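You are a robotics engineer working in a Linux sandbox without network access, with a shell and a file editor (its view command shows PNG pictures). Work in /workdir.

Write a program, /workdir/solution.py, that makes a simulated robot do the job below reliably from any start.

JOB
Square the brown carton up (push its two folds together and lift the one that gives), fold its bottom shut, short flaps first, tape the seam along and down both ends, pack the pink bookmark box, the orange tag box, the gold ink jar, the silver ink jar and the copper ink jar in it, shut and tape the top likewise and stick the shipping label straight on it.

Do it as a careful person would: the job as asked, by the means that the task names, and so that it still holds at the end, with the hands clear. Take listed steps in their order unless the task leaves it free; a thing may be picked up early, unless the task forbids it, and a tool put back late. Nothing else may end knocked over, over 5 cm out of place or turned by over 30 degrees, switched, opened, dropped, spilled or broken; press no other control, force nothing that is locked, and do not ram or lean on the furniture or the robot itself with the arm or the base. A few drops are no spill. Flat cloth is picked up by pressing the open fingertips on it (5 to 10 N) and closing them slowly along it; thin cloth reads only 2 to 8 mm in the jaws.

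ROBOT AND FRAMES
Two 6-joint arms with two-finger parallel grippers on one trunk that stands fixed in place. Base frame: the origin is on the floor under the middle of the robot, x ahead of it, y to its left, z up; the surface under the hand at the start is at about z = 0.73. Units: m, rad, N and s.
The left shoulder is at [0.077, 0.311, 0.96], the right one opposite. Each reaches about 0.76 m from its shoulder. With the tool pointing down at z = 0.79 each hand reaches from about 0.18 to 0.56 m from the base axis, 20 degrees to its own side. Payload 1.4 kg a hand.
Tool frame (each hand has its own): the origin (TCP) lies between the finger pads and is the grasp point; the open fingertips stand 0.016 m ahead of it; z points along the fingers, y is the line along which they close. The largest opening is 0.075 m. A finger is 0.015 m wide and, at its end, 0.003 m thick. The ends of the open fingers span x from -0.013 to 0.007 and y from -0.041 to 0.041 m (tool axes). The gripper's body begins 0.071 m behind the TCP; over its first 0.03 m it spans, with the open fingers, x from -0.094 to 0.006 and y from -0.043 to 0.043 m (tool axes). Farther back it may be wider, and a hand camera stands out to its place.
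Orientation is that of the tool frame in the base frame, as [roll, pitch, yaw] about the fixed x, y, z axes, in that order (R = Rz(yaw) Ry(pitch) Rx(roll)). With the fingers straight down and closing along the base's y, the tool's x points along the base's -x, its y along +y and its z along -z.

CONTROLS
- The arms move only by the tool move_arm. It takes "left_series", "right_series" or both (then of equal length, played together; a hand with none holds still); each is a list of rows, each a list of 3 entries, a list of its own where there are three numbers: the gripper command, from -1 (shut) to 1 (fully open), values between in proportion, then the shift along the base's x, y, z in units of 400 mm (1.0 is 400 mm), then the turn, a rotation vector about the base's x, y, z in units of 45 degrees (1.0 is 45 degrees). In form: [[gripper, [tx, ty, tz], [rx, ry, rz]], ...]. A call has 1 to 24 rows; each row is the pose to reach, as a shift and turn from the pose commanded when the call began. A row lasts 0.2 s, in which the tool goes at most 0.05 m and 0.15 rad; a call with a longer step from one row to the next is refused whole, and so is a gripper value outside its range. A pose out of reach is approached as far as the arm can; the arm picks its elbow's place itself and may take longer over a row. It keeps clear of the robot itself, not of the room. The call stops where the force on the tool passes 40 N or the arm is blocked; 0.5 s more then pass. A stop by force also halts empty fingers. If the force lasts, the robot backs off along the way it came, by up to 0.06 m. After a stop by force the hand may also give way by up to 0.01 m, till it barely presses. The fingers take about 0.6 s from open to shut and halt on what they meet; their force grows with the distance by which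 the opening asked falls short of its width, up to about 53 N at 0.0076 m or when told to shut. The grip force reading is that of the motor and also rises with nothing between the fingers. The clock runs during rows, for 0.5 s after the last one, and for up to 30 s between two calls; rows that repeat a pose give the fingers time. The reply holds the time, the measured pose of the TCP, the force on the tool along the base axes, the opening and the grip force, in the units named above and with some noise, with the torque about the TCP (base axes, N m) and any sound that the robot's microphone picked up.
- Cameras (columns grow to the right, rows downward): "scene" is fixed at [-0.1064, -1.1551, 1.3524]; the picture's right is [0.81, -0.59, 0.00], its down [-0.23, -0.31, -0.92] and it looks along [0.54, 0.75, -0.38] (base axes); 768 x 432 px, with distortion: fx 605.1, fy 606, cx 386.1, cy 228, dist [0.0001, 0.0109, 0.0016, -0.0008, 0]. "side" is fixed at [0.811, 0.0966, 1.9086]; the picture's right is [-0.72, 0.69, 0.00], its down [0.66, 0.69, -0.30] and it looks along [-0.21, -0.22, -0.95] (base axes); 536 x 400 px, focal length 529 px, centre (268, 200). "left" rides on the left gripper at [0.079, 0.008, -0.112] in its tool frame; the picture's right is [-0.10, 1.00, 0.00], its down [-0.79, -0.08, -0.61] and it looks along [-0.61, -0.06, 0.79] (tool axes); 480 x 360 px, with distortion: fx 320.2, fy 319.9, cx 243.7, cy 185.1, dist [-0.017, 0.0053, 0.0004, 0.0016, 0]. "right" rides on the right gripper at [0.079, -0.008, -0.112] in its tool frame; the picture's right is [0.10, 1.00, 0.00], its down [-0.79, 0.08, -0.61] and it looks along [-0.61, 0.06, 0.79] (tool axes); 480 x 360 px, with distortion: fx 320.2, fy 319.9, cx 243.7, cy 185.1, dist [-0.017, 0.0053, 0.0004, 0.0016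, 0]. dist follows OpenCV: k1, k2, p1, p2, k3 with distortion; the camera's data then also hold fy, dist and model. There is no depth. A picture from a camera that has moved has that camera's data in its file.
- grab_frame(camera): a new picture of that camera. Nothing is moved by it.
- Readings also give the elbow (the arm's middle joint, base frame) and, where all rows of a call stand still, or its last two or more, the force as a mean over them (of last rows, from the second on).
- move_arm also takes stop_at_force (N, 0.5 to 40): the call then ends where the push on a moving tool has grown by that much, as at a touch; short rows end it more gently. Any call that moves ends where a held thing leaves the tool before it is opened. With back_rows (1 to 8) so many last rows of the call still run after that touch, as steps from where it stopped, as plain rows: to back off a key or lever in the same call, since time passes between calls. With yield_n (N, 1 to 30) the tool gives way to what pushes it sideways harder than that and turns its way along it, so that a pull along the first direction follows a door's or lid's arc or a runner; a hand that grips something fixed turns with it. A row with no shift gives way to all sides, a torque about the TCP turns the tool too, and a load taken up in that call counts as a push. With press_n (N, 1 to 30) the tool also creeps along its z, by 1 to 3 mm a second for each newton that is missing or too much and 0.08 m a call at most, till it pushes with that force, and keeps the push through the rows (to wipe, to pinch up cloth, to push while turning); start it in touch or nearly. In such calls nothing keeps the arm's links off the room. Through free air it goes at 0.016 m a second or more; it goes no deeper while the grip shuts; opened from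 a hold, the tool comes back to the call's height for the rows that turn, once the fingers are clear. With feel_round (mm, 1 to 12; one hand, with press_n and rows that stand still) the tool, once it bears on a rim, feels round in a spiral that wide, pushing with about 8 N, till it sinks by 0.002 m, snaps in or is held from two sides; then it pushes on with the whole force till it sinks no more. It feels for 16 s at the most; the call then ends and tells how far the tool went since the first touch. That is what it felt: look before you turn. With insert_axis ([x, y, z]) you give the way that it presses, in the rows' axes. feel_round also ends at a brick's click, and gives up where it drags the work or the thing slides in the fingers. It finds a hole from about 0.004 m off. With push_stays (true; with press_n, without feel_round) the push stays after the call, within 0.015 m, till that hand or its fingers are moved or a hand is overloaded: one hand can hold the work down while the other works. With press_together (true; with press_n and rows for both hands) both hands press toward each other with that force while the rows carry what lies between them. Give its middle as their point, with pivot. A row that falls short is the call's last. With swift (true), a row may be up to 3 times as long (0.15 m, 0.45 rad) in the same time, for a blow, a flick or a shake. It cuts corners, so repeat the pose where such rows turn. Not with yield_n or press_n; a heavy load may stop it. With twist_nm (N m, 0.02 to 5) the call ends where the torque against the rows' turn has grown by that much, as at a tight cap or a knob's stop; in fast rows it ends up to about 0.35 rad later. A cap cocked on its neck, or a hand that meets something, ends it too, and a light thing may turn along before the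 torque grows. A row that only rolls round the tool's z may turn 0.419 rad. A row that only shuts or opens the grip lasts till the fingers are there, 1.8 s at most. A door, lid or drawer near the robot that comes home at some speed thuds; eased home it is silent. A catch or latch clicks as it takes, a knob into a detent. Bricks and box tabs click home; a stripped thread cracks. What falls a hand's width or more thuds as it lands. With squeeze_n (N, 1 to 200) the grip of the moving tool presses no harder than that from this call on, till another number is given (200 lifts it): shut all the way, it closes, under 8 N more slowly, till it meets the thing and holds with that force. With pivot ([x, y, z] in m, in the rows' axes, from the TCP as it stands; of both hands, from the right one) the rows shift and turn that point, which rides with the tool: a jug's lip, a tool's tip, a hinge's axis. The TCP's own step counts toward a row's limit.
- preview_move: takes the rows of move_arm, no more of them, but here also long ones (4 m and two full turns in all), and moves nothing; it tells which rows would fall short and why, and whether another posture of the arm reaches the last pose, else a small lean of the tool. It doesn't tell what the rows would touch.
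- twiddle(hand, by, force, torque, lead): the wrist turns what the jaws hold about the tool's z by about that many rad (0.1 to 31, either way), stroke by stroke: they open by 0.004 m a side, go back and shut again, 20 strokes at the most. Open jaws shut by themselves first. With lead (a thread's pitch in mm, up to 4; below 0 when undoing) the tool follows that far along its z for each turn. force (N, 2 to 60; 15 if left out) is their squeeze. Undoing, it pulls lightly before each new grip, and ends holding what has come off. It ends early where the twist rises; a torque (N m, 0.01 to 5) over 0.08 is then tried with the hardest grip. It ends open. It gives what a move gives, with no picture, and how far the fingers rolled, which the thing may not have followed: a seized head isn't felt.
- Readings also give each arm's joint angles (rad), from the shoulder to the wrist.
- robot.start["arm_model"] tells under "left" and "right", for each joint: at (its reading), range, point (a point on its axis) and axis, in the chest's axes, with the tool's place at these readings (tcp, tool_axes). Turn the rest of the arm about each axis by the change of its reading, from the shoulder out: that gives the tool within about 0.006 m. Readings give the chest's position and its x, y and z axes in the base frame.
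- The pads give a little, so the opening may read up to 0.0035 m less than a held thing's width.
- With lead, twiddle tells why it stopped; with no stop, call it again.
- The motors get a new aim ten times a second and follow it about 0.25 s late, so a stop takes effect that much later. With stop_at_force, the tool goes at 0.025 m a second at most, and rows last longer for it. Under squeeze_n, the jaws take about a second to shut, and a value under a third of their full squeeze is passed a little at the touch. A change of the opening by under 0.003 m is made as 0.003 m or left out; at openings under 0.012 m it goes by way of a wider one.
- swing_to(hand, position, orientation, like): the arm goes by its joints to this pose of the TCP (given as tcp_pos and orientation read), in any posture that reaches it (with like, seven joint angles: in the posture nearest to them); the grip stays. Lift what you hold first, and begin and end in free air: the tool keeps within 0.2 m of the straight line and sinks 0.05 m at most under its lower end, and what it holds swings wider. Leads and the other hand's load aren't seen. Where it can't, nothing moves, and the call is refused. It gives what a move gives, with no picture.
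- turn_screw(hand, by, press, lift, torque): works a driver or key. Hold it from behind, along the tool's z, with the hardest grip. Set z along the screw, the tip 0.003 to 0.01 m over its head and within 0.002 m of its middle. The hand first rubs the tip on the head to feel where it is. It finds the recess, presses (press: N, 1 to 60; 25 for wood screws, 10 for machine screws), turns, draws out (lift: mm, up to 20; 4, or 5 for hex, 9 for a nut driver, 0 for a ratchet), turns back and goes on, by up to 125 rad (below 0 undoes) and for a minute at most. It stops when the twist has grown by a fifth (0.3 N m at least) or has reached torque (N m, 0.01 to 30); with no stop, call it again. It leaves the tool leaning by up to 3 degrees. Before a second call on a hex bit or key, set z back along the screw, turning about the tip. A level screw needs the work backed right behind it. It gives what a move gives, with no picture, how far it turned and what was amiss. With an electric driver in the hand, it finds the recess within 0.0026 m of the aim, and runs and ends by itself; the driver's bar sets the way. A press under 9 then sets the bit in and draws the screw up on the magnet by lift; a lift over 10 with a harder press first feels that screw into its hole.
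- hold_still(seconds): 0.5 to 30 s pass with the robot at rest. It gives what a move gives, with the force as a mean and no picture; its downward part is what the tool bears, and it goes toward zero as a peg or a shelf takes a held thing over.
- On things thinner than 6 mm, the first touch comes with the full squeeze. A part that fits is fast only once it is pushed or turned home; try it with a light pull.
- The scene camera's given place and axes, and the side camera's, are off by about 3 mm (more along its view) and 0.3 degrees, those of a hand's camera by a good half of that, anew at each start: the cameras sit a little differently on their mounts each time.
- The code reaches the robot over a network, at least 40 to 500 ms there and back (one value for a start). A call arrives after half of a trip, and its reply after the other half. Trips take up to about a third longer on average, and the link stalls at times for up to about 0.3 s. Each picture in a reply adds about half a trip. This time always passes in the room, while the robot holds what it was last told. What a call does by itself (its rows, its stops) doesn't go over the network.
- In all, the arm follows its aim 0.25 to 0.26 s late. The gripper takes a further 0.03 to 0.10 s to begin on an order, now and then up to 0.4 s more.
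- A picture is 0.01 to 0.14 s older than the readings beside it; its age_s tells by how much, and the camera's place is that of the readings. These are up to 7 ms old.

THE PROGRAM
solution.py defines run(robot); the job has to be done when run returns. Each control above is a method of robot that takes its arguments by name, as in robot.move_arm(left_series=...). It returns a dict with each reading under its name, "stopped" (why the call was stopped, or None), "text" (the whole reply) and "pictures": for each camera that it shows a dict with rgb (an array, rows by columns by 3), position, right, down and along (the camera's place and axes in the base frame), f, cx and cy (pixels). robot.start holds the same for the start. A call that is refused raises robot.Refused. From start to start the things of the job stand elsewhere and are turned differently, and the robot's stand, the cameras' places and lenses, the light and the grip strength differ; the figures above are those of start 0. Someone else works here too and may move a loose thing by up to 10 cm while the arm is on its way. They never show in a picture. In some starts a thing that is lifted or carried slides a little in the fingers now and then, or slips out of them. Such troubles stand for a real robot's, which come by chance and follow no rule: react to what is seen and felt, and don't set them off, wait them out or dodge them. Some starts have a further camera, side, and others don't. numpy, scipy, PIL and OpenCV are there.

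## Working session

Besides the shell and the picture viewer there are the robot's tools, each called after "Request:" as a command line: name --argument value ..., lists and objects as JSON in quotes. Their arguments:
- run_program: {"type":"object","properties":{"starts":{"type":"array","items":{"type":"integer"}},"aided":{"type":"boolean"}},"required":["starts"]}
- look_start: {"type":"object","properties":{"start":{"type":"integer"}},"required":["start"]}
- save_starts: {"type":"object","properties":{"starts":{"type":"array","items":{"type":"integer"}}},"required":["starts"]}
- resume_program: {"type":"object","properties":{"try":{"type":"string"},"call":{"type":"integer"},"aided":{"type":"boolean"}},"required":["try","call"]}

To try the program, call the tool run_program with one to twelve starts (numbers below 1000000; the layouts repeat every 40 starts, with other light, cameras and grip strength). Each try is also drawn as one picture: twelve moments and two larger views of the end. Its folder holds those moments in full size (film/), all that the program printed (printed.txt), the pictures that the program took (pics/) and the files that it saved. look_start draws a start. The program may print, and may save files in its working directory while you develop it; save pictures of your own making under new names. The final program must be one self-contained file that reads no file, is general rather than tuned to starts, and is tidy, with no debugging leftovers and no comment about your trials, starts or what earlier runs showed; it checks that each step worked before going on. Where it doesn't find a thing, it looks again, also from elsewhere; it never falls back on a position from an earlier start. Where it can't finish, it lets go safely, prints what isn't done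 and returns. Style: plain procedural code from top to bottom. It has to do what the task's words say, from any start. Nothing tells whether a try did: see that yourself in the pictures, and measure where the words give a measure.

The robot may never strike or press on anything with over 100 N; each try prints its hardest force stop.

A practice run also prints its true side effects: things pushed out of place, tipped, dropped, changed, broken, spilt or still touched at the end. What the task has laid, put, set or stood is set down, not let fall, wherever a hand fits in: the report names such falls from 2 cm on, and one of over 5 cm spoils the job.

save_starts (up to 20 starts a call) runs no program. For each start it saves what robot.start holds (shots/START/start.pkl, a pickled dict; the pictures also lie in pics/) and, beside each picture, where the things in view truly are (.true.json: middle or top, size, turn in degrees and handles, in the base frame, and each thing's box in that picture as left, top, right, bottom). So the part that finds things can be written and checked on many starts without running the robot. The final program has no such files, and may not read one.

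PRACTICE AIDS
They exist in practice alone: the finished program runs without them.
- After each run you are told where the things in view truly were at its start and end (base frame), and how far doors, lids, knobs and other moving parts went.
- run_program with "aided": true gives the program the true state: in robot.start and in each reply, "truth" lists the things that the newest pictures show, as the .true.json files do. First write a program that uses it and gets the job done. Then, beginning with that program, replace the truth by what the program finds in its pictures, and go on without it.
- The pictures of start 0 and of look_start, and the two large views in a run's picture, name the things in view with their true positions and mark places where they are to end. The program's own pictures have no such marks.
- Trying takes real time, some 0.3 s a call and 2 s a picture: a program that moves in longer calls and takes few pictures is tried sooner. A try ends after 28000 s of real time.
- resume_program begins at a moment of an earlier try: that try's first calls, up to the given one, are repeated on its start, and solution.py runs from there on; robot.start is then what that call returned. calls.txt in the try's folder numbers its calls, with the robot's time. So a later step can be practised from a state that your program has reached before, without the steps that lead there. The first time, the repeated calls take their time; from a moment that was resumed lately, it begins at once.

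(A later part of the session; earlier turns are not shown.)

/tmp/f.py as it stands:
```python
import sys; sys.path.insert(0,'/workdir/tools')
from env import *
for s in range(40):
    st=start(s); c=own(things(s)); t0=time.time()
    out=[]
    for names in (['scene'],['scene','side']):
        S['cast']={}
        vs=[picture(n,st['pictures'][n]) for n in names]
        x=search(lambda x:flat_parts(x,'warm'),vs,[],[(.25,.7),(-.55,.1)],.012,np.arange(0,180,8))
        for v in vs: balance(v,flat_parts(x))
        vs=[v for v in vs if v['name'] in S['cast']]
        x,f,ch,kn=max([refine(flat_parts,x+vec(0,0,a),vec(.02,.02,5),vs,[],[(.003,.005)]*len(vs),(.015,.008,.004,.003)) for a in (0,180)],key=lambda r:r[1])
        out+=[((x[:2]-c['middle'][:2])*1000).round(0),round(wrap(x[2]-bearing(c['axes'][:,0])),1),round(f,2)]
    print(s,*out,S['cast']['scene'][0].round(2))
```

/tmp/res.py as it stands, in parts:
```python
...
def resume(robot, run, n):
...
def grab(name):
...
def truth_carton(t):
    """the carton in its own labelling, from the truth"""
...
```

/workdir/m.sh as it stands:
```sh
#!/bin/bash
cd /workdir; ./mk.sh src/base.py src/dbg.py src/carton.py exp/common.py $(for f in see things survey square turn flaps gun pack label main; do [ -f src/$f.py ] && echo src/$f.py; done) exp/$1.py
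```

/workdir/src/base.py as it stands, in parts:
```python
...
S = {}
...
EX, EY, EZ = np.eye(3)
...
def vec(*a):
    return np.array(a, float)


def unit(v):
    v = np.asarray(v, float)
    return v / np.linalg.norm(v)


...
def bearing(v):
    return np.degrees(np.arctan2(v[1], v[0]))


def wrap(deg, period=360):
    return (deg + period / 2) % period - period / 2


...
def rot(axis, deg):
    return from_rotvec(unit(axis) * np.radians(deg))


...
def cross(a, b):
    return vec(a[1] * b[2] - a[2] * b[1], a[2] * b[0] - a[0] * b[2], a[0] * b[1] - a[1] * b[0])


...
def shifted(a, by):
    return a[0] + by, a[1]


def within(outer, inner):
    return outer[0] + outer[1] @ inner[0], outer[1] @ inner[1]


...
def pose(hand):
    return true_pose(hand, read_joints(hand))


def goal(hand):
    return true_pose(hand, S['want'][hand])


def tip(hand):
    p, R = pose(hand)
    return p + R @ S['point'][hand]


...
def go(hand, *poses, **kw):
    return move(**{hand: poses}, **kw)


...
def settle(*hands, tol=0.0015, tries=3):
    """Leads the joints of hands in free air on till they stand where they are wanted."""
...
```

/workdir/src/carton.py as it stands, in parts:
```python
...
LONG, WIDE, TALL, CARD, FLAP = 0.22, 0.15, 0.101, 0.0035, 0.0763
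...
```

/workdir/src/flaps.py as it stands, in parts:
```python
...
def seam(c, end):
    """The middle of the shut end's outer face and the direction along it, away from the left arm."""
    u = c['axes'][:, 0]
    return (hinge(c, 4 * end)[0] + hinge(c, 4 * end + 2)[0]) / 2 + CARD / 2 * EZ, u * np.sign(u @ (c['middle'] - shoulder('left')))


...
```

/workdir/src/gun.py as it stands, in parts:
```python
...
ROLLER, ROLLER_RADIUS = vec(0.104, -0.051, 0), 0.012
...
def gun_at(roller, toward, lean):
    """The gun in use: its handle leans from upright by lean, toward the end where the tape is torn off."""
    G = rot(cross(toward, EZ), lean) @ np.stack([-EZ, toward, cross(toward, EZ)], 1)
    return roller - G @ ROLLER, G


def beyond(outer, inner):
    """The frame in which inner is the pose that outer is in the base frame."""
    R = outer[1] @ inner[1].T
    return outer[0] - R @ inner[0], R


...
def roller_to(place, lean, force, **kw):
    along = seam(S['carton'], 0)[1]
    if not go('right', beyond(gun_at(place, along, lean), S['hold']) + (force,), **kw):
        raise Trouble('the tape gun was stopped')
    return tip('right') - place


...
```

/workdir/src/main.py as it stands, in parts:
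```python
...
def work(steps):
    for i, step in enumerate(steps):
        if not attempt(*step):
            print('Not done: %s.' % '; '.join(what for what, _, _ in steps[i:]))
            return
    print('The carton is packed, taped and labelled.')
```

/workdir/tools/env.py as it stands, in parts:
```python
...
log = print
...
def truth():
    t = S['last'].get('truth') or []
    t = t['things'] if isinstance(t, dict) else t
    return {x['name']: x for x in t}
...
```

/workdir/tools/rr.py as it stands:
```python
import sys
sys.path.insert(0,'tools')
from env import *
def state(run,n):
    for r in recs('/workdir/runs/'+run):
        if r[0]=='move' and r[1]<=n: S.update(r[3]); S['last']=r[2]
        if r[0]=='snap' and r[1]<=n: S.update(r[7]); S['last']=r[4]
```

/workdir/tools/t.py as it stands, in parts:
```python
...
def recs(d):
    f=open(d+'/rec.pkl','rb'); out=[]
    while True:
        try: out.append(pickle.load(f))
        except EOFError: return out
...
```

Request:
resume_program --try "119_start348" --call 326 --aided true

```text
start 348: the program ran to its end; ended at 912 s after 197 calls; force stops 0; side effects: carton front bottom is still touched; tape gun is still touched; picture: runs/120_start348/film.png
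truly, at the start (base frame, m): pink bookmark box middle [0.286, 0.007, 0.746], turned -90.0 degrees; brown carton inside top [0.336, -0.251, 0.808], turned -86.0 degrees; orange tag box middle [0.371, 0.007, 0.75], turned -90.0 degrees; gold ink jar middle [0.449, 0.071, 0.754], turned -90.0 degrees; silver ink jar middle [0.449, 0.007, 0.754], turned -90.0 degrees; copper ink jar middle [0.449, -0.057, 0.754], turned -90.0 degrees; shipping label middle [0.56, -0.053, 0.805], turned -98.0 degrees; brown carton left wall middle [0.378, -0.213, 0.738], turned to 2.0 degrees (shut 90.0, open 0.0); brown carton front top flap middle [0.469, -0.242, 0.732], turned to 0.0 degrees (shut 90.0, open 0.0); brown carton left top flap middle [0.463, -0.207, 0.738], turned to 0.0 degrees (shut 90.0, open 0.0); brown carton back wall middle [0.391, -0.398, 0.741], turned to 178.0 degrees (shut 90.0, open 0.0); brown carton front bottom flap middle [0.292, -0.255, 0.732], turned to 0.0 degrees (shut 90.0, open 0.0); brown carton left bottom flap middle [0.293, -0.219, 0.738], turned to 0.0 degrees (shut 90.0, open 0.0); brown carton back top flap middle [0.48, -0.392, 0.741], turned to 0.0 degrees (shut 90.0, open 0.0); brown carton back bottom flap middle [0.303, -0.404, 0.741], turned to 0.0 degrees (shut 90.0, open 0.0); brown carton right wall middle [0.394, -0.433, 0.734], turned to 2.0 degrees (shut 90.0, open 0.0)
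truly, at the end (base frame, m): pink bookmark box middle [0.286, 0.007, 0.746], turned -90.0 degrees; brown carton inside top [0.464, -0.249, 0.901], turned 133.0 degrees; orange tag box middle [0.371, 0.007, 0.75], turned -90.0 degrees; gold ink jar middle [0.449, 0.071, 0.754], turned -90.0 degrees; silver ink jar middle [0.449, 0.007, 0.754], turned -90.0 degrees; copper ink jar middle [0.449, -0.057, 0.754], turned -90.0 degrees; shipping label middle [0.56, -0.053, 0.805], turned -98.0 degrees; brown carton front bottom flap middle [0.492, -0.223, 0.907], turned to 89.9 degrees (shut 90.0, open 0.0); red tape gun middle [0.308, -0.025, 1.048], turned -52.0 degrees; brown carton right wall middle [0.385, -0.166, 0.856], turned to 87.9 degrees (shut 90.0, open 0.0); brown carton back bottom flap middle [0.432, -0.272, 0.909], turned to 87.9 degrees (shut 90.0, open 0.0); brown carton left bottom flap middle [0.513, -0.3, 0.903], turned to 89.7 degrees (shut 90.0, open 0.0); brown carton front top flap middle [0.518, -0.199, 0.768], turned to 3.4 degrees (shut 90.0, open 0.0); brown carton back wall middle [0.404, -0.298, 0.857], turned to 92.1 degrees (shut 90.0, open 0.0); brown carton right top flap middle [0.385, -0.166, 0.771], turned to -0.0 degrees (shut 90.0, open 0.0); brown carton left wall middle [0.538, -0.329, 0.856], turned to 87.9 degrees (shut 90.0, open 0.0)
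truly, parts that move: brown carton left wall turns from 90 (shut) to 0 (open) degrees: 2 at the start, 2 to 135 on the way, 87.9 at the end; brown carton front top flap turns from 90 (shut) to 0 (open) degrees: 0 at the start, 0 to 4.2 on the way, 3.4 at the end; brown carton left top flap turns from 90 (shut) to 0 (open) degrees: 0 at the start, 0 to 0 on the way, 0 at the end; brown carton back wall turns from 90 (shut) to 0 (open) degrees: 178 at the start, 45 to 178 on the way, 92.1 at the end; brown carton front bottom flap turns from 90 (shut) to 0 (open) degrees: 0 at the start, 0 to 90.3 on the way, 89.9 at the end; brown carton left bottom flap turns from 90 (shut) to 0 (open) degrees: 0 at the start, 0 to 95 on the way, 89.7 at the end; brown carton back top flap turns from 90 (shut) to 0 (open) degrees: 0 at the start, -0.7 to 1.9 on the way, -0.2 at the end; brown carton back bottom flap turns from 90 (shut) to 0 (open) degrees: 0 at the start, -2.4 to 90.1 on the way, 87.9 at the end
The carton is packed, taped and labelled.
```

```bash
cd /workdir && grep -E "TRIAL|TROUBLE" runs/120_start348/log.txt | cut -c1-130
```

```text
TRIAL 54 0 5 0 rr-- off 10.8 F -4.9 lean+-1.7 yaw-0 tilt 89 d [ -6.  -1. -12.]
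TRIAL 50 0 5 0 rr-- off 11.3 F -5.3 lean+-1.9 yaw-0 tilt 89 d [ -5.  -2. -12.]
TRIAL 46 0 5 0 rr-- off 11.6 F -4.2 lean+-1.8 yaw-0 tilt 89 d [ -5.  -2. -11.]
TRIAL 42 0 5 0 rr-- off 12.1 F -4.4 lean+-1.9 yaw-0 tilt 89 d [ -4.  -2. -11.]
TRIAL 58 0 5 0 rr-- off 11.6 F -4.3 lean+-1.3 yaw+1 tilt 89 d [ -6.  -0. -13.]
TRIAL 62 0 5 0 rr-- off 11.8 F -4.3 lean+-1.4 yaw-0 tilt 89 d [ -5.  -0. -14.]
TRIAL 58 -6 5 0 ---- off 9.2 F -5.0 lean+-0.9 yaw-1 tilt 91 d [ -7.  -0. -15.]
TRIAL 58 6 5 0 ---- off 11.7 F -4.3 lean+-1.0 yaw+10 tilt 91 d [ -4.  -0. -15.]
TRIAL 58 -12 5 0 ---- off -25.1 F -5.0 lean+-1.2 yaw-5 tilt 91 d [ -5.  -3. -13.]
TRIAL 58 12 5 0 ---- off 17.0 F -4.9 lean+-1.8 yaw+16 tilt 91 d [ -2.  -1. -15.]
TRIAL 54 -6 5 0 ---- off 12.5 F -6.4 lean+-1.3 yaw-2 tilt 92 d [ -6.  -1. -15.]
TRIAL 54 6 5 0 ---- off 17.3 F -6.2 lean+-1.9 yaw+10 tilt 91 d [ -4.  -2. -15.]
TRIAL 58 0 3.5 0 ---- off 15.6 F -2.8 lean+-2.0 yaw+3 tilt 91 d [ -4.  -2. -15.]
TRIAL 58 0 2.2 0 ---- off 12.7 F -2.6 lean+-1.7 yaw+4 tilt 91 d [ -1.  -2. -14.]
TRIAL 54 0 7.5 0 ---- off 22.0 F -7.6 lean+-1.7 yaw+4 tilt 91 d [ -3.  -1. -16.]
TRIAL 54 0 5 6 ---- off 21.6 F -4.4 lean+-1.7 yaw+7 tilt 98 d [ -1.  -4. -15.]
TRIAL 54 0 5 -6 ---- off 21.4 F -4.7 lean+-2.4 yaw-0 tilt 84 d [ -2.  -0. -15.]
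TRIAL 54 0 5 0 ---- off 21.0 F -6.4 lean+-1.4 yaw+4 tilt 92 d [ -2.  -1. -16.]
```

```bash
cd /workdir && grep -E "TRIAL|heard:" runs/120_start348/log.txt | sed -E 's/ +! heard: //; s/ off.*//' | tr '\n' ' ' | cut -c1-700; echo; awk '/TRIAL 58 0 5/{f=1} f{print} /TRIAL 58 -6/{exit}' runs/120_start348/log.txt | sed -E 's/\. /  /g; s/\.\]/]/g; s/ +/ /g; s/\[ /[/g' | cut -c1-100; python3 - <<'E'
exec(open('tools/rr.py').read())
for r in recs('/workdir/runs/120_start348'):
    if r[0]=='snap':
        t=r[5]; t=t['things'] if isinstance(t,dict) else t; t={x['name']:x for x in t}
        w=t.get('brown carton right wall'); b=t.get('brown carton back bottom flap')
        print(r[1],w and (w['centre'],w.get('yaw')),b and b['now'],end=' | ')
E
```

```text
snap rip rip TRIAL 54 0 5 0 rr-- rip rip rip TRIAL 50 0 5 0 rr-- snap rip rip rip TRIAL 46 0 5 0 rr-- snap rip rip rip TRIAL 42 0 5 0 rr-- snap rip rip rip TRIAL 58 0 5 0 rr-- snap rip rip rip TRIAL 62 0 5 0 rr-- snap rip TRIAL 58 -6 5 0 ---- TRIAL 58 6 5 0 ---- TRIAL 58 -12 5 0 ---- TRIAL 58 12 5 0 ---- TRIAL 54 -6 5 0 ---- TRIAL 54 6 5 0 ---- rip TRIAL 58 0 3.5 0 ---- TRIAL 58 0 2.2 0 ---- TRIAL 54 0 7.5 0 ---- TRIAL 54 0 5 6 ---- TRIAL 54 0 5 -6 ---- rip TRIAL 54 0 5 0 ---- 

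TRIAL 58 0 5 0 rr-- off 11.6 F -4.3 lean+-1.3 yaw+1 tilt 89 d [-6 -0 -13]
 #379 r [360 -137 832] e [-0 -1 2] F [1 -3 -3] w21.7/56 
 #380 r [334 -96 927] e [-1 1 -3] F [1 -1 -6] w21.7/56 
 ! heard: snap
 #381 r [345 -117 892] e [-1 -3 2] F [0 -0 -3] w21.7/55 
 #382 r [348 -116 893] e [1 -2 3] F [-0 -4 -4] w21.7/56 
 #383 r [360 -136 890] e [-1 0 -0] F [-0 3 -5] w21.7/56 
 #384 r [364 -152 893] e [1 -13 3] F [-3 6 -5] w21.7/56 
 ! heard: rip
 #385 r [364 -152 881] e [1 -13 6] F [-3 4 -3] w21.7/56 
 ! heard: rip
 #386 r [364 -153 866] e [1 -14 6] F [-3 4 -2] w21.7/56 
 ! heard: rip
 #387 r [363 -153 851] e [1 -13 6] F [-3 4 -2] w21.7/56 
 #388 r [363 -153 836] e [1 -14 6] F [-3 3 -2] w21.7/56 
TRIAL 62 0 5 0 rr-- off 11.8 F -4.3 lean+-1.4 yaw-0 tilt 89 d [-5 -0 -14]
 #390 r [360 -137 832] e [-0 -1 2] F [1 -2 -5] w21.7/56 
 #391 r [335 -98 929] e [-0 -0 -1] F [1 0 -6] w21.7/56 
 ! heard: snap
 #392 r [348 -109 889] e [1 5 -1] F [1 0 -4] w21.7/56 
 ! the left forearm leant on something, up to 8 N
 #393 r [344 -114 888] e [-3 1 -2] F [1 3 -3] w21.7/56 
 #394 r [359 -141 892] e [-2 -5 2] F [-0 4 -4] w21.7/56 
 #395 r [360 -152 894] e [-3 -13 4] F [-4 6 -4] w21.7/56 
 ! heard: rip
 #396 r [361 -151 880] e [-2 -12 5] F [-5 4 -1] w21.7/56 
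 #397 r [361 -151 867] e [-2 -12 7] F [-4 4 -1] w21.7/56 
 #398 r [361 -152 852] e [-2 -12 7] F [-3 3 -2] w21.7/56 
 #399 r [361 -152 837] e [-2 -12 6] F [-5 3 -2] w21.7/56 
TRIAL 58 -6 5 0 ---- off 9.2 F -5.0 lean+-0.9 yaw-1 tilt 91 d [-7 -0 -15]
336 ([0.376, -0.153, 0.856], None) 90.0 | 346 ([0.376, -0.153, 0.856], None) 89.9 | 357 ([0.376, -0.154, 0.856], None) 89.7 | 368 ([0.376, -0.154, 0.856], None) 89.6 | 378 ([0.376, -0.154, 0.856], None) 89.5 | 389 ([0.376, -0.154, 0.856], None) 89.4 | 400 ([0.377, -0.154, 0.856], None) 89.2 | 411 ([0.377, -0.154, 0.856], None) 89.1 | 421 None 89.0 | 432 ([0.379, -0.159, 0.856], None) 88.9 | 443 ([0.379, -0.159, 0.856], None) 88.8 | 454 ([0.379, -0.159, 0.856], None) 88.6 | 465 ([0.379, -0.159, 0.856], None) 88.5 | 476 ([0.379, -0.159, 0.856], None) 88.4 | 487 ([0.384, -0.167, 0.856], None) 88.3 | 498 ([0.384, -0.167, 0.856], None) 88.1 | 509 ([0.386, -0.165, 0.856], None) 88.0 | 520 ([0.385, -0.166, 0.856], None) 87.9 | 
```

```bash
cd /workdir && python3 - <<'E'
exec(open('tools/rr.py').read())
for r in recs('/workdir/runs/120_start348'):
    if r[0]=='snap':
        S.update(r[7]); S['last']=r[4]
        t=r[5]; t=t['things'] if isinstance(t,dict) else t; t={x['name']:x for x in t}
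        c=truth_carton(t)
        print(r[1],'carton %.1f'%wrap(bearing(c['axes'][:,0]),180),'gun',t['red tape gun']['yaw'],t['red tape gun']['tilt'],end=' | ')
print(bearing(seam(S['carton'],0)[1]))
E
cat > exp/x1.py <<'E'


TRIES = 1


def trial(lean, yaw, force, wiggle=0):
    middle, along = seam(S['carton'], 0)
    wall = middle - (LONG / 2 + CARD + ROLLER_RADIUS) * along
    def at(out, depth, f, more=0):
        p, G = gun_at(wall - out * along - depth * EZ, along, lean)
        R = rot(EZ, yaw + more)
        r = p + G @ ROLLER
        return beyond((r + R @ (p - r), R @ G), S['hold']) + (f * along,)
    try:
        go('right', at(0.03, 0.012, 0), step=0.015)
        settle('right', tries=1)
        go('right', at(-0.004, 0.012, 0), step=0.008, rest=0)
        S['heard'] = ''
        go('right', at(-0.008, 0.012, force), step=0.008)
        offs = []
        for d in (0.028, 0.044, 0.06, 0.076):
            go('right', at(-0.008, d - 0.012, force, wiggle), at(-0.008, d - 0.004, force, -wiggle), at(-0.008, d, force), step=0.012)
            offs.append(round(1000 * (tip('right') - wall) @ along, 1))
        heard = S['heard'].replace('None', '-').replace('rip', 'r')
        grab('scene')
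        g = truth().get('red tape gun')
        c = truth_carton(truth())
        log('TRIAL', lean, yaw, force, wiggle, heard, offs, 'yaw %.1f tilt %s' % (wrap(g['yaw'] - bearing(c['axes'][:, 0]), 180), g['tilt']))
        go('right', at(0.004, 0.076, 0), rest=0)
        go('right', at(0.055, 0.07, 0), at(0.055, 0.01, 0), step=0.012)
    except Trouble as t:
        log('TRIAL', lean, yaw, force, t)


def rest():
    middle, along = seam(S['carton'], 0)
    go('right', shifted(goal('right'), 0.06 * EZ) + (0 * EZ,), step=0.01)
    roller_to(middle - 0.17 * along + 0.04 * EZ, 52, 0 * EZ, step=0.02)
    for a in [(52, 3, 5), (52, -3, 5), (52, 6, 5), (52, -3, 5, 6), (52, 9, 5), (52, 12, 5), (52, 0, 5), (52, 3, 3), (52, 3, 2), (52, 3, 5), (52, 3, 5), (52, 3, 5)]:
        trial(*a)


def run(robot):
    resume(robot, '119_start348', 326)
    work([('taping', rest, ())])
E
./m.sh x1
```

```text
336 carton -53.6 gun -57.0 89 | 346 carton -53.4 gun -57.0 89 | 357 carton -53.4 gun -57.0 89 | 368 carton -53.4 gun -57.0 89 | 378 carton -53.4 gun -56.0 89 | 389 carton -53.5 gun -57.0 89 | 400 carton -53.3 gun -58.0 91 | 411 carton -53.2 gun -47.0 91 | 421 carton -53.2 gun -62.0 91 | 432 carton -50.3 gun -41.0 91 | 443 carton -50.3 gun -59.0 92 | 454 carton -50.2 gun -47.0 91 | 465 carton -50.2 gun -54.0 91 | 476 carton -50.2 gun -53.0 91 | 487 carton -47.0 gun -53.0 91 | 498 carton -47.0 gun -50.0 98 | 509 carton -47.1 gun -57.0 84 | 520 carton -46.9 gun -53.0 92 | -56.89222480884976
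```

Request:
resume_program --try "119_start348" --call 326 --aided true

```text
start 348: the program ran to its end; ended at 827 s after 130 calls; force stops 0; side effects: carton front bottom is still touched; tape gun is still touched; picture: runs/121_start348/film.png
truly, at the start (base frame, m): pink bookmark box middle [0.286, 0.007, 0.746], turned -90.0 degrees; brown carton inside top [0.336, -0.251, 0.808], turned -86.0 degrees; orange tag box middle [0.371, 0.007, 0.75], turned -90.0 degrees; gold ink jar middle [0.449, 0.071, 0.754], turned -90.0 degrees; silver ink jar middle [0.449, 0.007, 0.754], turned -90.0 degrees; copper ink jar middle [0.449, -0.057, 0.754], turned -90.0 degrees; shipping label middle [0.56, -0.053, 0.805], turned -98.0 degrees; brown carton left wall middle [0.378, -0.213, 0.738], turned to 2.0 degrees (shut 90.0, open 0.0); brown carton front top flap middle [0.469, -0.242, 0.732], turned to 0.0 degrees (shut 90.0, open 0.0); brown carton left top flap middle [0.463, -0.207, 0.738], turned to 0.0 degrees (shut 90.0, open 0.0); brown carton back wall middle [0.391, -0.398, 0.741], turned to 178.0 degrees (shut 90.0, open 0.0); brown carton front bottom flap middle [0.292, -0.255, 0.732], turned to 0.0 degrees (shut 90.0, open 0.0); brown carton left bottom flap middle [0.293, -0.219, 0.738], turned to 0.0 degrees (shut 90.0, open 0.0); brown carton back top flap middle [0.48, -0.392, 0.741], turned to 0.0 degrees (shut 90.0, open 0.0); brown carton back bottom flap middle [0.303, -0.404, 0.741], turned to 0.0 degrees (shut 90.0, open 0.0); brown carton right wall middle [0.394, -0.433, 0.734], turned to 2.0 degrees (shut 90.0, open 0.0)
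truly, at the end (base frame, m): brown carton middle [0.513, -0.198, 0.856], turned 131.0 degrees; pink bookmark box middle [0.286, 0.007, 0.746], turned -90.0 degrees; brown carton inside top [0.455, -0.249, 0.901], turned 131.0 degrees; orange tag box middle [0.371, 0.007, 0.75], turned -90.0 degrees; gold ink jar middle [0.449, 0.071, 0.754], turned -90.0 degrees; copper ink jar middle [0.449, -0.057, 0.754], turned -90.0 degrees; shipping label middle [0.56, -0.053, 0.805], turned -98.0 degrees; brown carton front bottom flap middle [0.484, -0.224, 0.907], turned to 89.9 degrees (shut 90.0, open 0.0); brown carton right bottom flap middle [0.404, -0.192, 0.902], turned to 91.9 degrees (shut 90.0, open 0.0); red tape gun middle [0.298, -0.023, 1.015], turned -50.0 degrees; brown carton right wall middle [0.38, -0.163, 0.856], turned to 87.9 degrees (shut 90.0, open 0.0); brown carton back bottom flap middle [0.423, -0.271, 0.908], turned to 88.5 degrees (shut 90.0, open 0.0); brown carton left bottom flap middle [0.503, -0.302, 0.903], turned to 89.7 degrees (shut 90.0, open 0.0); brown carton front top flap middle [0.512, -0.199, 0.768], turned to 2.1 degrees (shut 90.0, open 0.0); brown carton back wall middle [0.394, -0.296, 0.857], turned to 92.1 degrees (shut 90.0, open 0.0); brown carton right top flap middle [0.38, -0.163, 0.771], turned to -0.0 degrees (shut 90.0, open 0.0)
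truly, parts that move: brown carton left wall turns from 90 (shut) to 0 (open) degrees: 2 at the start, 2 to 2 on the way, 2 at the end; brown carton front top flap turns from 90 (shut) to 0 (open) degrees: 0 at the start, 0 to 3.5 on the way, 2.1 at the end; brown carton left top flap turns from 90 (shut) to 0 (open) degrees: 0 at the start, 0 to 0 on the way, 0 at the end; brown carton back wall turns from 90 (shut) to 0 (open) degrees: 178 at the start, 92.1 to 178 on the way, 92.1 at the end; brown carton front bottom flap turns from 90 (shut) to 0 (open) degrees: 0 at the start, 0 to 90.2 on the way, 89.9 at the end; brown carton left bottom flap turns from 90 (shut) to 0 (open) degrees: 0 at the start, 0 to 89.9 on the way, 89.7 at the end; brown carton back top flap turns from 90 (shut) to 0 (open) degrees: 0 at the start, 0 to 0 on the way, 0 at the end; brown carton back bottom flap turns from 90 (shut) to 0 (open) degrees: 0 at the start, 0 to 90.1 on the way, 88.5 at the end
The carton is packed, taped and labelled.
```

```bash
cd /workdir && grep -E "TRIAL|TROUBLE|leant" runs/121_start348/log.txt | cut -c1-130;  grep -E "TRIAL|heard:" runs/121_start348/log.txt | sed -E 's/ +! heard: //; s/TRIAL.*/|/' | tr '\n' ' '
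```

```text
TRIAL 52 3 5 0 rr-r- [14.7, 15.1, 15.6, 15.8] yaw -2.9 tilt 89
     ! the left forearm leant on something, up to 5 N
     ! the left forearm leant on something, up to 6 N
     ! the left forearm leant on something, up to 7 N
TRIAL 52 -3 5 0 r---- [13.3, 13.5, 13.7, 14.0] yaw -6.1 tilt 92
TRIAL 52 6 5 0 -rr-- [15.9, 15.9, 16.6, 17.2] yaw 1.2 tilt 90
     ! the left forearm leant on something, up to 4 N
     ! the left forearm leant on something, up to 5 N
     ! the left forearm leant on something, up to 5 N
TRIAL 52 -3 5 6 ----- [11.2, 11.7, 12.0, 12.3] yaw -5.8 tilt 92
TRIAL 52 9 5 0 ----- [10.0, 10.1, 10.5, 11.8] yaw 4.9 tilt 91
TRIAL 52 12 5 0 ----- [11.6, 11.7, 11.7, 12.0] yaw 8.0 tilt 91
TRIAL 52 0 5 0 ----- [10.7, 10.7, 11.0, 11.0] yaw -4.2 tilt 92
TRIAL 52 3 3 0 ----- [11.4, 11.4, 11.6, 11.9] yaw -1.2 tilt 91
TRIAL 52 3 2 0 ----- [11.2, 11.5, 11.2, 11.3] yaw -1.2 tilt 91
TRIAL 52 3 5 0 r---- [12.3, 12.1, 12.2, 12.4] yaw -1.3 tilt 91
TRIAL 52 3 5 0 ----- [12.5, 12.3, 12.5, 12.5] yaw -1.4 tilt 91
TRIAL 52 3 5 0 ----- [12.2, 12.6, 12.8, 13.2] yaw -1.3 tilt 92
snap rip rip rip | rip | rip rip | | | | | | | rip | | | 
```

```bash
cd /workdir && cat > /tmp/q.py <<'E'
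exec(open('tools/rr.py').read())
import re
for run in ('120_start348','121_start348','117_start332'):
  T=[l.split()[5] for l in open('/workdir/runs/%s/log.txt'%run) if l.startswith('TRIAL')]+['']*40
  i=0; out=[]
  for r in recs('/workdir/runs/'+run):
    if r[0]=='snap' and r[2]=='scene' and 'right' in r[7]['taken']:
        S.update(r[7]); S['last']=r[4]
        t=r[5]; t=t['things'] if isinstance(t,dict) else t; t={x['name']:x for x in t}
        c=truth_carton(t); g=t['red tape gun']
        m,al=seam(c,0); ac=cross(EZ,al)
        cen=vec(*g['centre']); d=cen-g['handles'][0]
        lean=np.degrees(np.arctan2(d@al,-d[2]))-13.1
        G=rot(EZ,wrap(g['yaw']-bearing(al),180))@gun_at(np.zeros(3),al,lean)[1]
        ro=cen+G@(ROLLER+vec(.039,.005,0))-c['middle']
        out.append('%s lat %.0f/%.0f gap %.0f'%(T[i],1000*ro@ac,1000*(cen-c['middle'])@ac,-1000*(ro@al)-125.5)); i+=1
  print(run,' | '.join(out))
E
python3 /tmp/q.py
```

```text
120_start348 rr-- lat 6/12 gap 3 | rr-- lat 7/12 gap 2 | rr-- lat 5/10 gap 3 | rr-- lat 5/9 gap 2 | rr-- lat 10/14 gap 1 | rr-- lat 9/15 gap 1 | ---- lat 16/25 gap 1 | ---- lat 16/5 gap 2 | ---- lat 17/31 gap 36 | ---- lat 19/4 gap 3 | ---- lat 23/36 gap 3 | ---- lat 19/14 gap 2 | ---- lat 19/25 gap 2 | ---- lat 21/25 gap 2 | ---- lat 20/30 gap 2 | ---- lat 10/15 gap 5 | ---- lat 25/41 gap 1 | ---- lat 17/26 gap 2
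121_start348 rr-r- lat 9/14 gap 3 | r---- lat 17/25 gap 2 | -rr-- lat 14/12 gap 1 | ----- lat 17/25 gap 3 | ----- lat 19/12 gap 2 | ----- lat 18/7 gap 3 | ----- lat 18/24 gap 1 | ----- lat 18/19 gap 1 | ----- lat 17/19 gap 1 | r---- lat 19/20 gap 1 | ----- lat 18/20 gap 1 | ----- lat 19/21 gap 1
117_start332  lat 5/1 gap -49 |  lat 8/2 gap -37 |  lat 10/5 gap -29 |  lat 8/3 gap -26 |  lat 11/5 gap -19 |  lat 12/5 gap -15 |  lat 10/4 gap -3 |  lat 10/4 gap 0 |  lat 19/10 gap 1 |  lat 21/11 gap -4 |  lat 25/13 gap -4 |  lat 27/13 gap -4 |  lat 30/15 gap -2 |  lat 34/17 gap -4 |  lat 23/13 gap 11
```

```bash
cd /workdir && cat > tools/lat.py <<'E'
exec(open('tools/rr.py').read())
import re,glob
ALL=[]
for d in sorted(sum([glob.glob('/workdir/runs/%s_start*'%a) for a in sys.argv[1:]],[])):
    want={};n=None
    for l in open(d+'/log.txt'):
        m=re.match(r'\s+#(\d+) r',l)
        if m: n=int(m.group(1))
        m=re.match(r'\s+(off (19|35|113|198) |near (0.009|0.037) )',l)
        if m: want[n]=m.group(2) or m.group(3)
    row=[];c=None;S.pop('own',None)
    for r in recs(d):
        t=r[2].get('truth') if r[0]=='move' else r[5]
        if not t: continue
        t=t['things'] if isinstance(t,dict) else t; t={x['name']:x for x in t}
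        if r[0]=='snap' or r[1] in want: c=truth_carton(t) or c
        if r[0]=='move' and r[1] in want and 'red tape gun' in t:
            S.update(r[3]); S['last']=r[2]; g=t['red tape gun']
            m,al=seam(c,0); ac=cross(EZ,al); m0,al0=seam(S['carton'],0); ac0=cross(EZ,al0)
            p,G=within(pose('right'),S['hold'])
            cen=vec(*g['centre']); e=cen-p-G@vec(-.039,-.005,0)
            dd=unit(cen-g['handles'][0]); lean=np.degrees(np.arctan2(dd@al,-dd[2]))-13.1
            G2=gun_at(np.zeros(3),al,lean)[1]
            side=(dd@ac)*np.linalg.norm(vec(.086,.02))   # sideways run from handle to centre
            yaw=wrap(g['yaw']-bearing(al),180)
            tl=(g['tilt']-90)
            G3=rot(EZ,yaw)@rot(al,tl)@G2
            ro=cen+G3@(ROLLER+vec(.039,.005,0))
            true=1000*(ro-c['middle'])@ac; meas=1000*(tip('right')-m0)@ac0; cart=1000*((tip('right')-c['middle'])@ac)-meas
            row.append((true,meas,cart))
            if want[r[1]]=='0.037':
                if len(row)==6:
                    a=np.array(row); ALL.append(a)
                    print(d[-3:],r[1],'true',' '.join('%3.0f'%x for x in a[:,0]),' meas',' '.join('%3.0f'%x for x in a[:,1]),' carton',' '.join('%3.0f'%x for x in a[[0,3,5],2]),' arm+hold',' '.join('%3.0f'%x for x in (a[:,0]-a[:,1]-a[:,2])[[0,3,5]]))
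                row=[]
        if r[0]=='move' and r[1] in want and want[r[1]]=='19': row=row[-1:]
A=np.array(ALL); print('true',A[...,0].mean(0).round(1),A[...,0].std(0).round(1)); print('meas',A[...,1].mean(0).round(1),A[...,1].std(0).round(1)); print('carton',A[...,2].mean(0).round(1),A[...,2].std(0).round(1)); B=A[...,0]-A[...,1]-A[...,2]; print('arm',B.mean(0).round(1),B.std(0).round(1))
E
python3 tools/lat.py 113 119 2>&1 | tail -52
```

```text
320 331 true   4  -0   0   3   5   9  meas   3   4   5   3   2   2  carton  -8  -4  -2  arm+hold   9   4   9
320 749 true  41  11  14  22  13  16  meas   4   6   8  10   1   5  carton  -0  -5  -6  arm+hold  38  17  17
320 858 true  14   7   4   5   2   5  meas   6   5   4   4   1   3  carton  -4  -4  -4  arm+hold  11   5   7
321 481 true   2   5  -0  -3   1   9  meas   5   4   3   2   1   3  carton   2   1   3  arm+hold  -5  -6   3
321 1077 true   5   0  -0  -3   3   4  meas   4   1   3   2   2   1  carton  -0  -1  -0  arm+hold   2  -5   3
324 319 true  -4  -6  -7  -1  -4  -2  meas   7   6   6   9   1   2  carton  -7  -5  -3  arm+hold  -4  -5  -2
324 413 true  -2  -0  -2   1  -2  -3  meas   7   6   7   9   2   0  carton  -7  -4  -3  arm+hold  -2  -3  -0
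324 505 true  -5  -3  -2   1  -6  -0  meas   6   5   6  10   0   4  carton  -6  -4  -3  arm+hold  -5  -5  -1
325 320 true   1  -0  -1  -2  -3   2  meas   5   4   3   3  -1   1  carton   1   0   1  arm+hold  -4  -6  -1
327 302 true   0  -9  -6   1   2   6  meas   7   3   4   6   4   6  carton  -7  -7  -5  arm+hold   1   2   5
327 728 true   7   5   6  11   6  10  meas   5   4   4   7   1   2  carton   1   1   0  arm+hold   0   4   7
329 335 true  -4  -6  -3   3   1   3  meas   3   3   3   6   1   2  carton  -9  -5  -4  arm+hold   1   3   5
329 450 true  -4  -2  -0   2  -2   3  meas   4   5   5   5  -2  -0  carton  -3  -2  -1  arm+hold  -4  -1   3
329 566 true  -4  -3  -2  -0  -1   5  meas   4   3   4   5  -1   2  carton  -4  -3  -1  arm+hold  -4  -2   4
329 719 true  -3  -3   0  -0  -2   4  meas   4   5   5   5  -2   1  carton  -4  -3  -1  arm+hold  -3  -2   4
331 445 true  -4  -1  -2   2  -0   1  meas   4   4   3   6   1   0  carton -12  -8  -7  arm+hold   3   3   8
331 852 true   3   5   2  -2  -7  -3  meas   5   4   4   4  -2  -0  carton  -4  -7  -8  arm+hold   2   1   5
332 328 true   4 -10  -9  -4  -5  -4  meas   8   3   3   5   1   2  carton  -2  -0   0  arm+hold  -2  -9  -6
334 341 true   1  -4  -3  -1  -0   3  meas   5   4   5   7   4   5  carton   2   3   3  arm+hold  -6 -10  -6
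334 803 true   6   2   2   6  -2   4  meas   4   5   4   9   0   3  carton   8   3   3  arm+hold  -6  -6  -1
323 307 true  -1  -3  -0   1   5   6  meas   3   4   6   5   2   2  carton   6   5   6  arm+hold -10  -9  -2
323 749 true   8  -3  -3   1   2   1  meas   4   4   3   5   4   2  carton   5   4   4  arm+hold  -2  -9  -4
335 382 true -12  -1   1  -2  -4  -0  meas   2   3   5   5  -1   1  carton  -2  -2  -0  arm+hold -11  -6  -1
335 795 true   8   2  -1  -0  -5  -4  meas   6   4   3   6  -3  -1  carton   1  -2  -2  arm+hold   1  -4  -1
336 443 true  39  -3   7  18  13  14  meas   3   3   4   4   1   1  carton  -3  -3  -4  arm+hold  40  17  17
336 936 true  51   7  15  23  22  22  meas   5   6   7   6   5   4  carton  -1  -2  -2  arm+hold  46  19  21
336 1033 true   7   6   4   7  -1   4  meas   6   6   4   7  -0   3  carton  -1  -2  -2  arm+hold   2   1   2
339 338 true   7   2   3   4   5  10  meas   4   5   5   4   2   4  carton  -6  -4  -3  arm+hold   9   4   9
339 901 true  12   2   4   6   4   7  meas   5   4   5   6   1   2  carton  -3  -3  -3  arm+hold  10   4   7
342 320 true   4   5   2   4   2   5  meas   5   4   4   6   0   1  carton  -4  -4  -4  arm+hold   3   2   7
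342 744 true  -0   5   4   4   2   5  meas   5   5   5   5   0   2  carton  -5  -2  -2  arm+hold   0   1   4
344 326 true   5  -5  -4   0   2   7  meas   6   5   4   4   4   6  carton  -6  -4  -4  arm+hold   6  -0   5
344 773 true   8  -1   0   4   4  11  meas   4   4   4   4   1   5  carton  -3  -2  -2  arm+hold   7   2   8
345 320 true  -2   0  -2  -1   0   2  meas   5   4   4   4   2   3  carton  -3  -4  -3  arm+hold  -4  -1   2
345 751 true  -1   4   3   1  -2   4  meas   4   7   6   6  -1   4  carton  -2  -1  -1  arm+hold  -2  -4   1
347 340 true   4  -1  -1   3   1   6  meas   5   3   4   4  -2   1  carton  -7  -4  -2  arm+hold   6   3   6
347 854 true  11   4   3   2  -1   3  meas   6   3   4   5   1   2  carton  -3  -5  -5  arm+hold   9   2   6
348 339 true  -2   1   2   3  12  16  meas   3   3   3   1   3   3  carton  -4  -2  -1  arm+hold  -0   4  14
348 440 true  89   9  29  41  56  61  meas   2   4   3  -8  -1   2  carton  -5  -5  -4  arm+hold  91  54  63
348 572 true -11  -2  -4  -2  -4   2  meas   3   4   4   5  -4  -3  carton  -7  -8  -3  arm+hold  -7   1   8
348 694 true  -1   4   7   7  11  16  meas   0   2   3   2   1  -0  carton  -2  -2  -0  arm+hold   1   6  16
351 360 true  -4  -2  -3  -2  -1  -0  meas   3   3   4   4   1   2  carton -10  -7  -5  arm+hold   3   1   4
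true [6.6 0.4 1.3 3.9 2.9 6.4] [17.7  4.6  6.4  8.4 10.1 10.2]
meas [4.4 4.2 4.3 5.  0.7 2.2] [1.5 1.1 1.2 2.9 1.9 1.9]
carton [-3.1 -3.4 -3.2 -2.7 -2.  -1.9] [4.1 4.1 3.6 3.  2.9 2.9]
arm [ 5.3 -0.4  0.2  1.5  4.2  6. ] [17.9  5.3  6.9 10.5 10.7 10.7]
```

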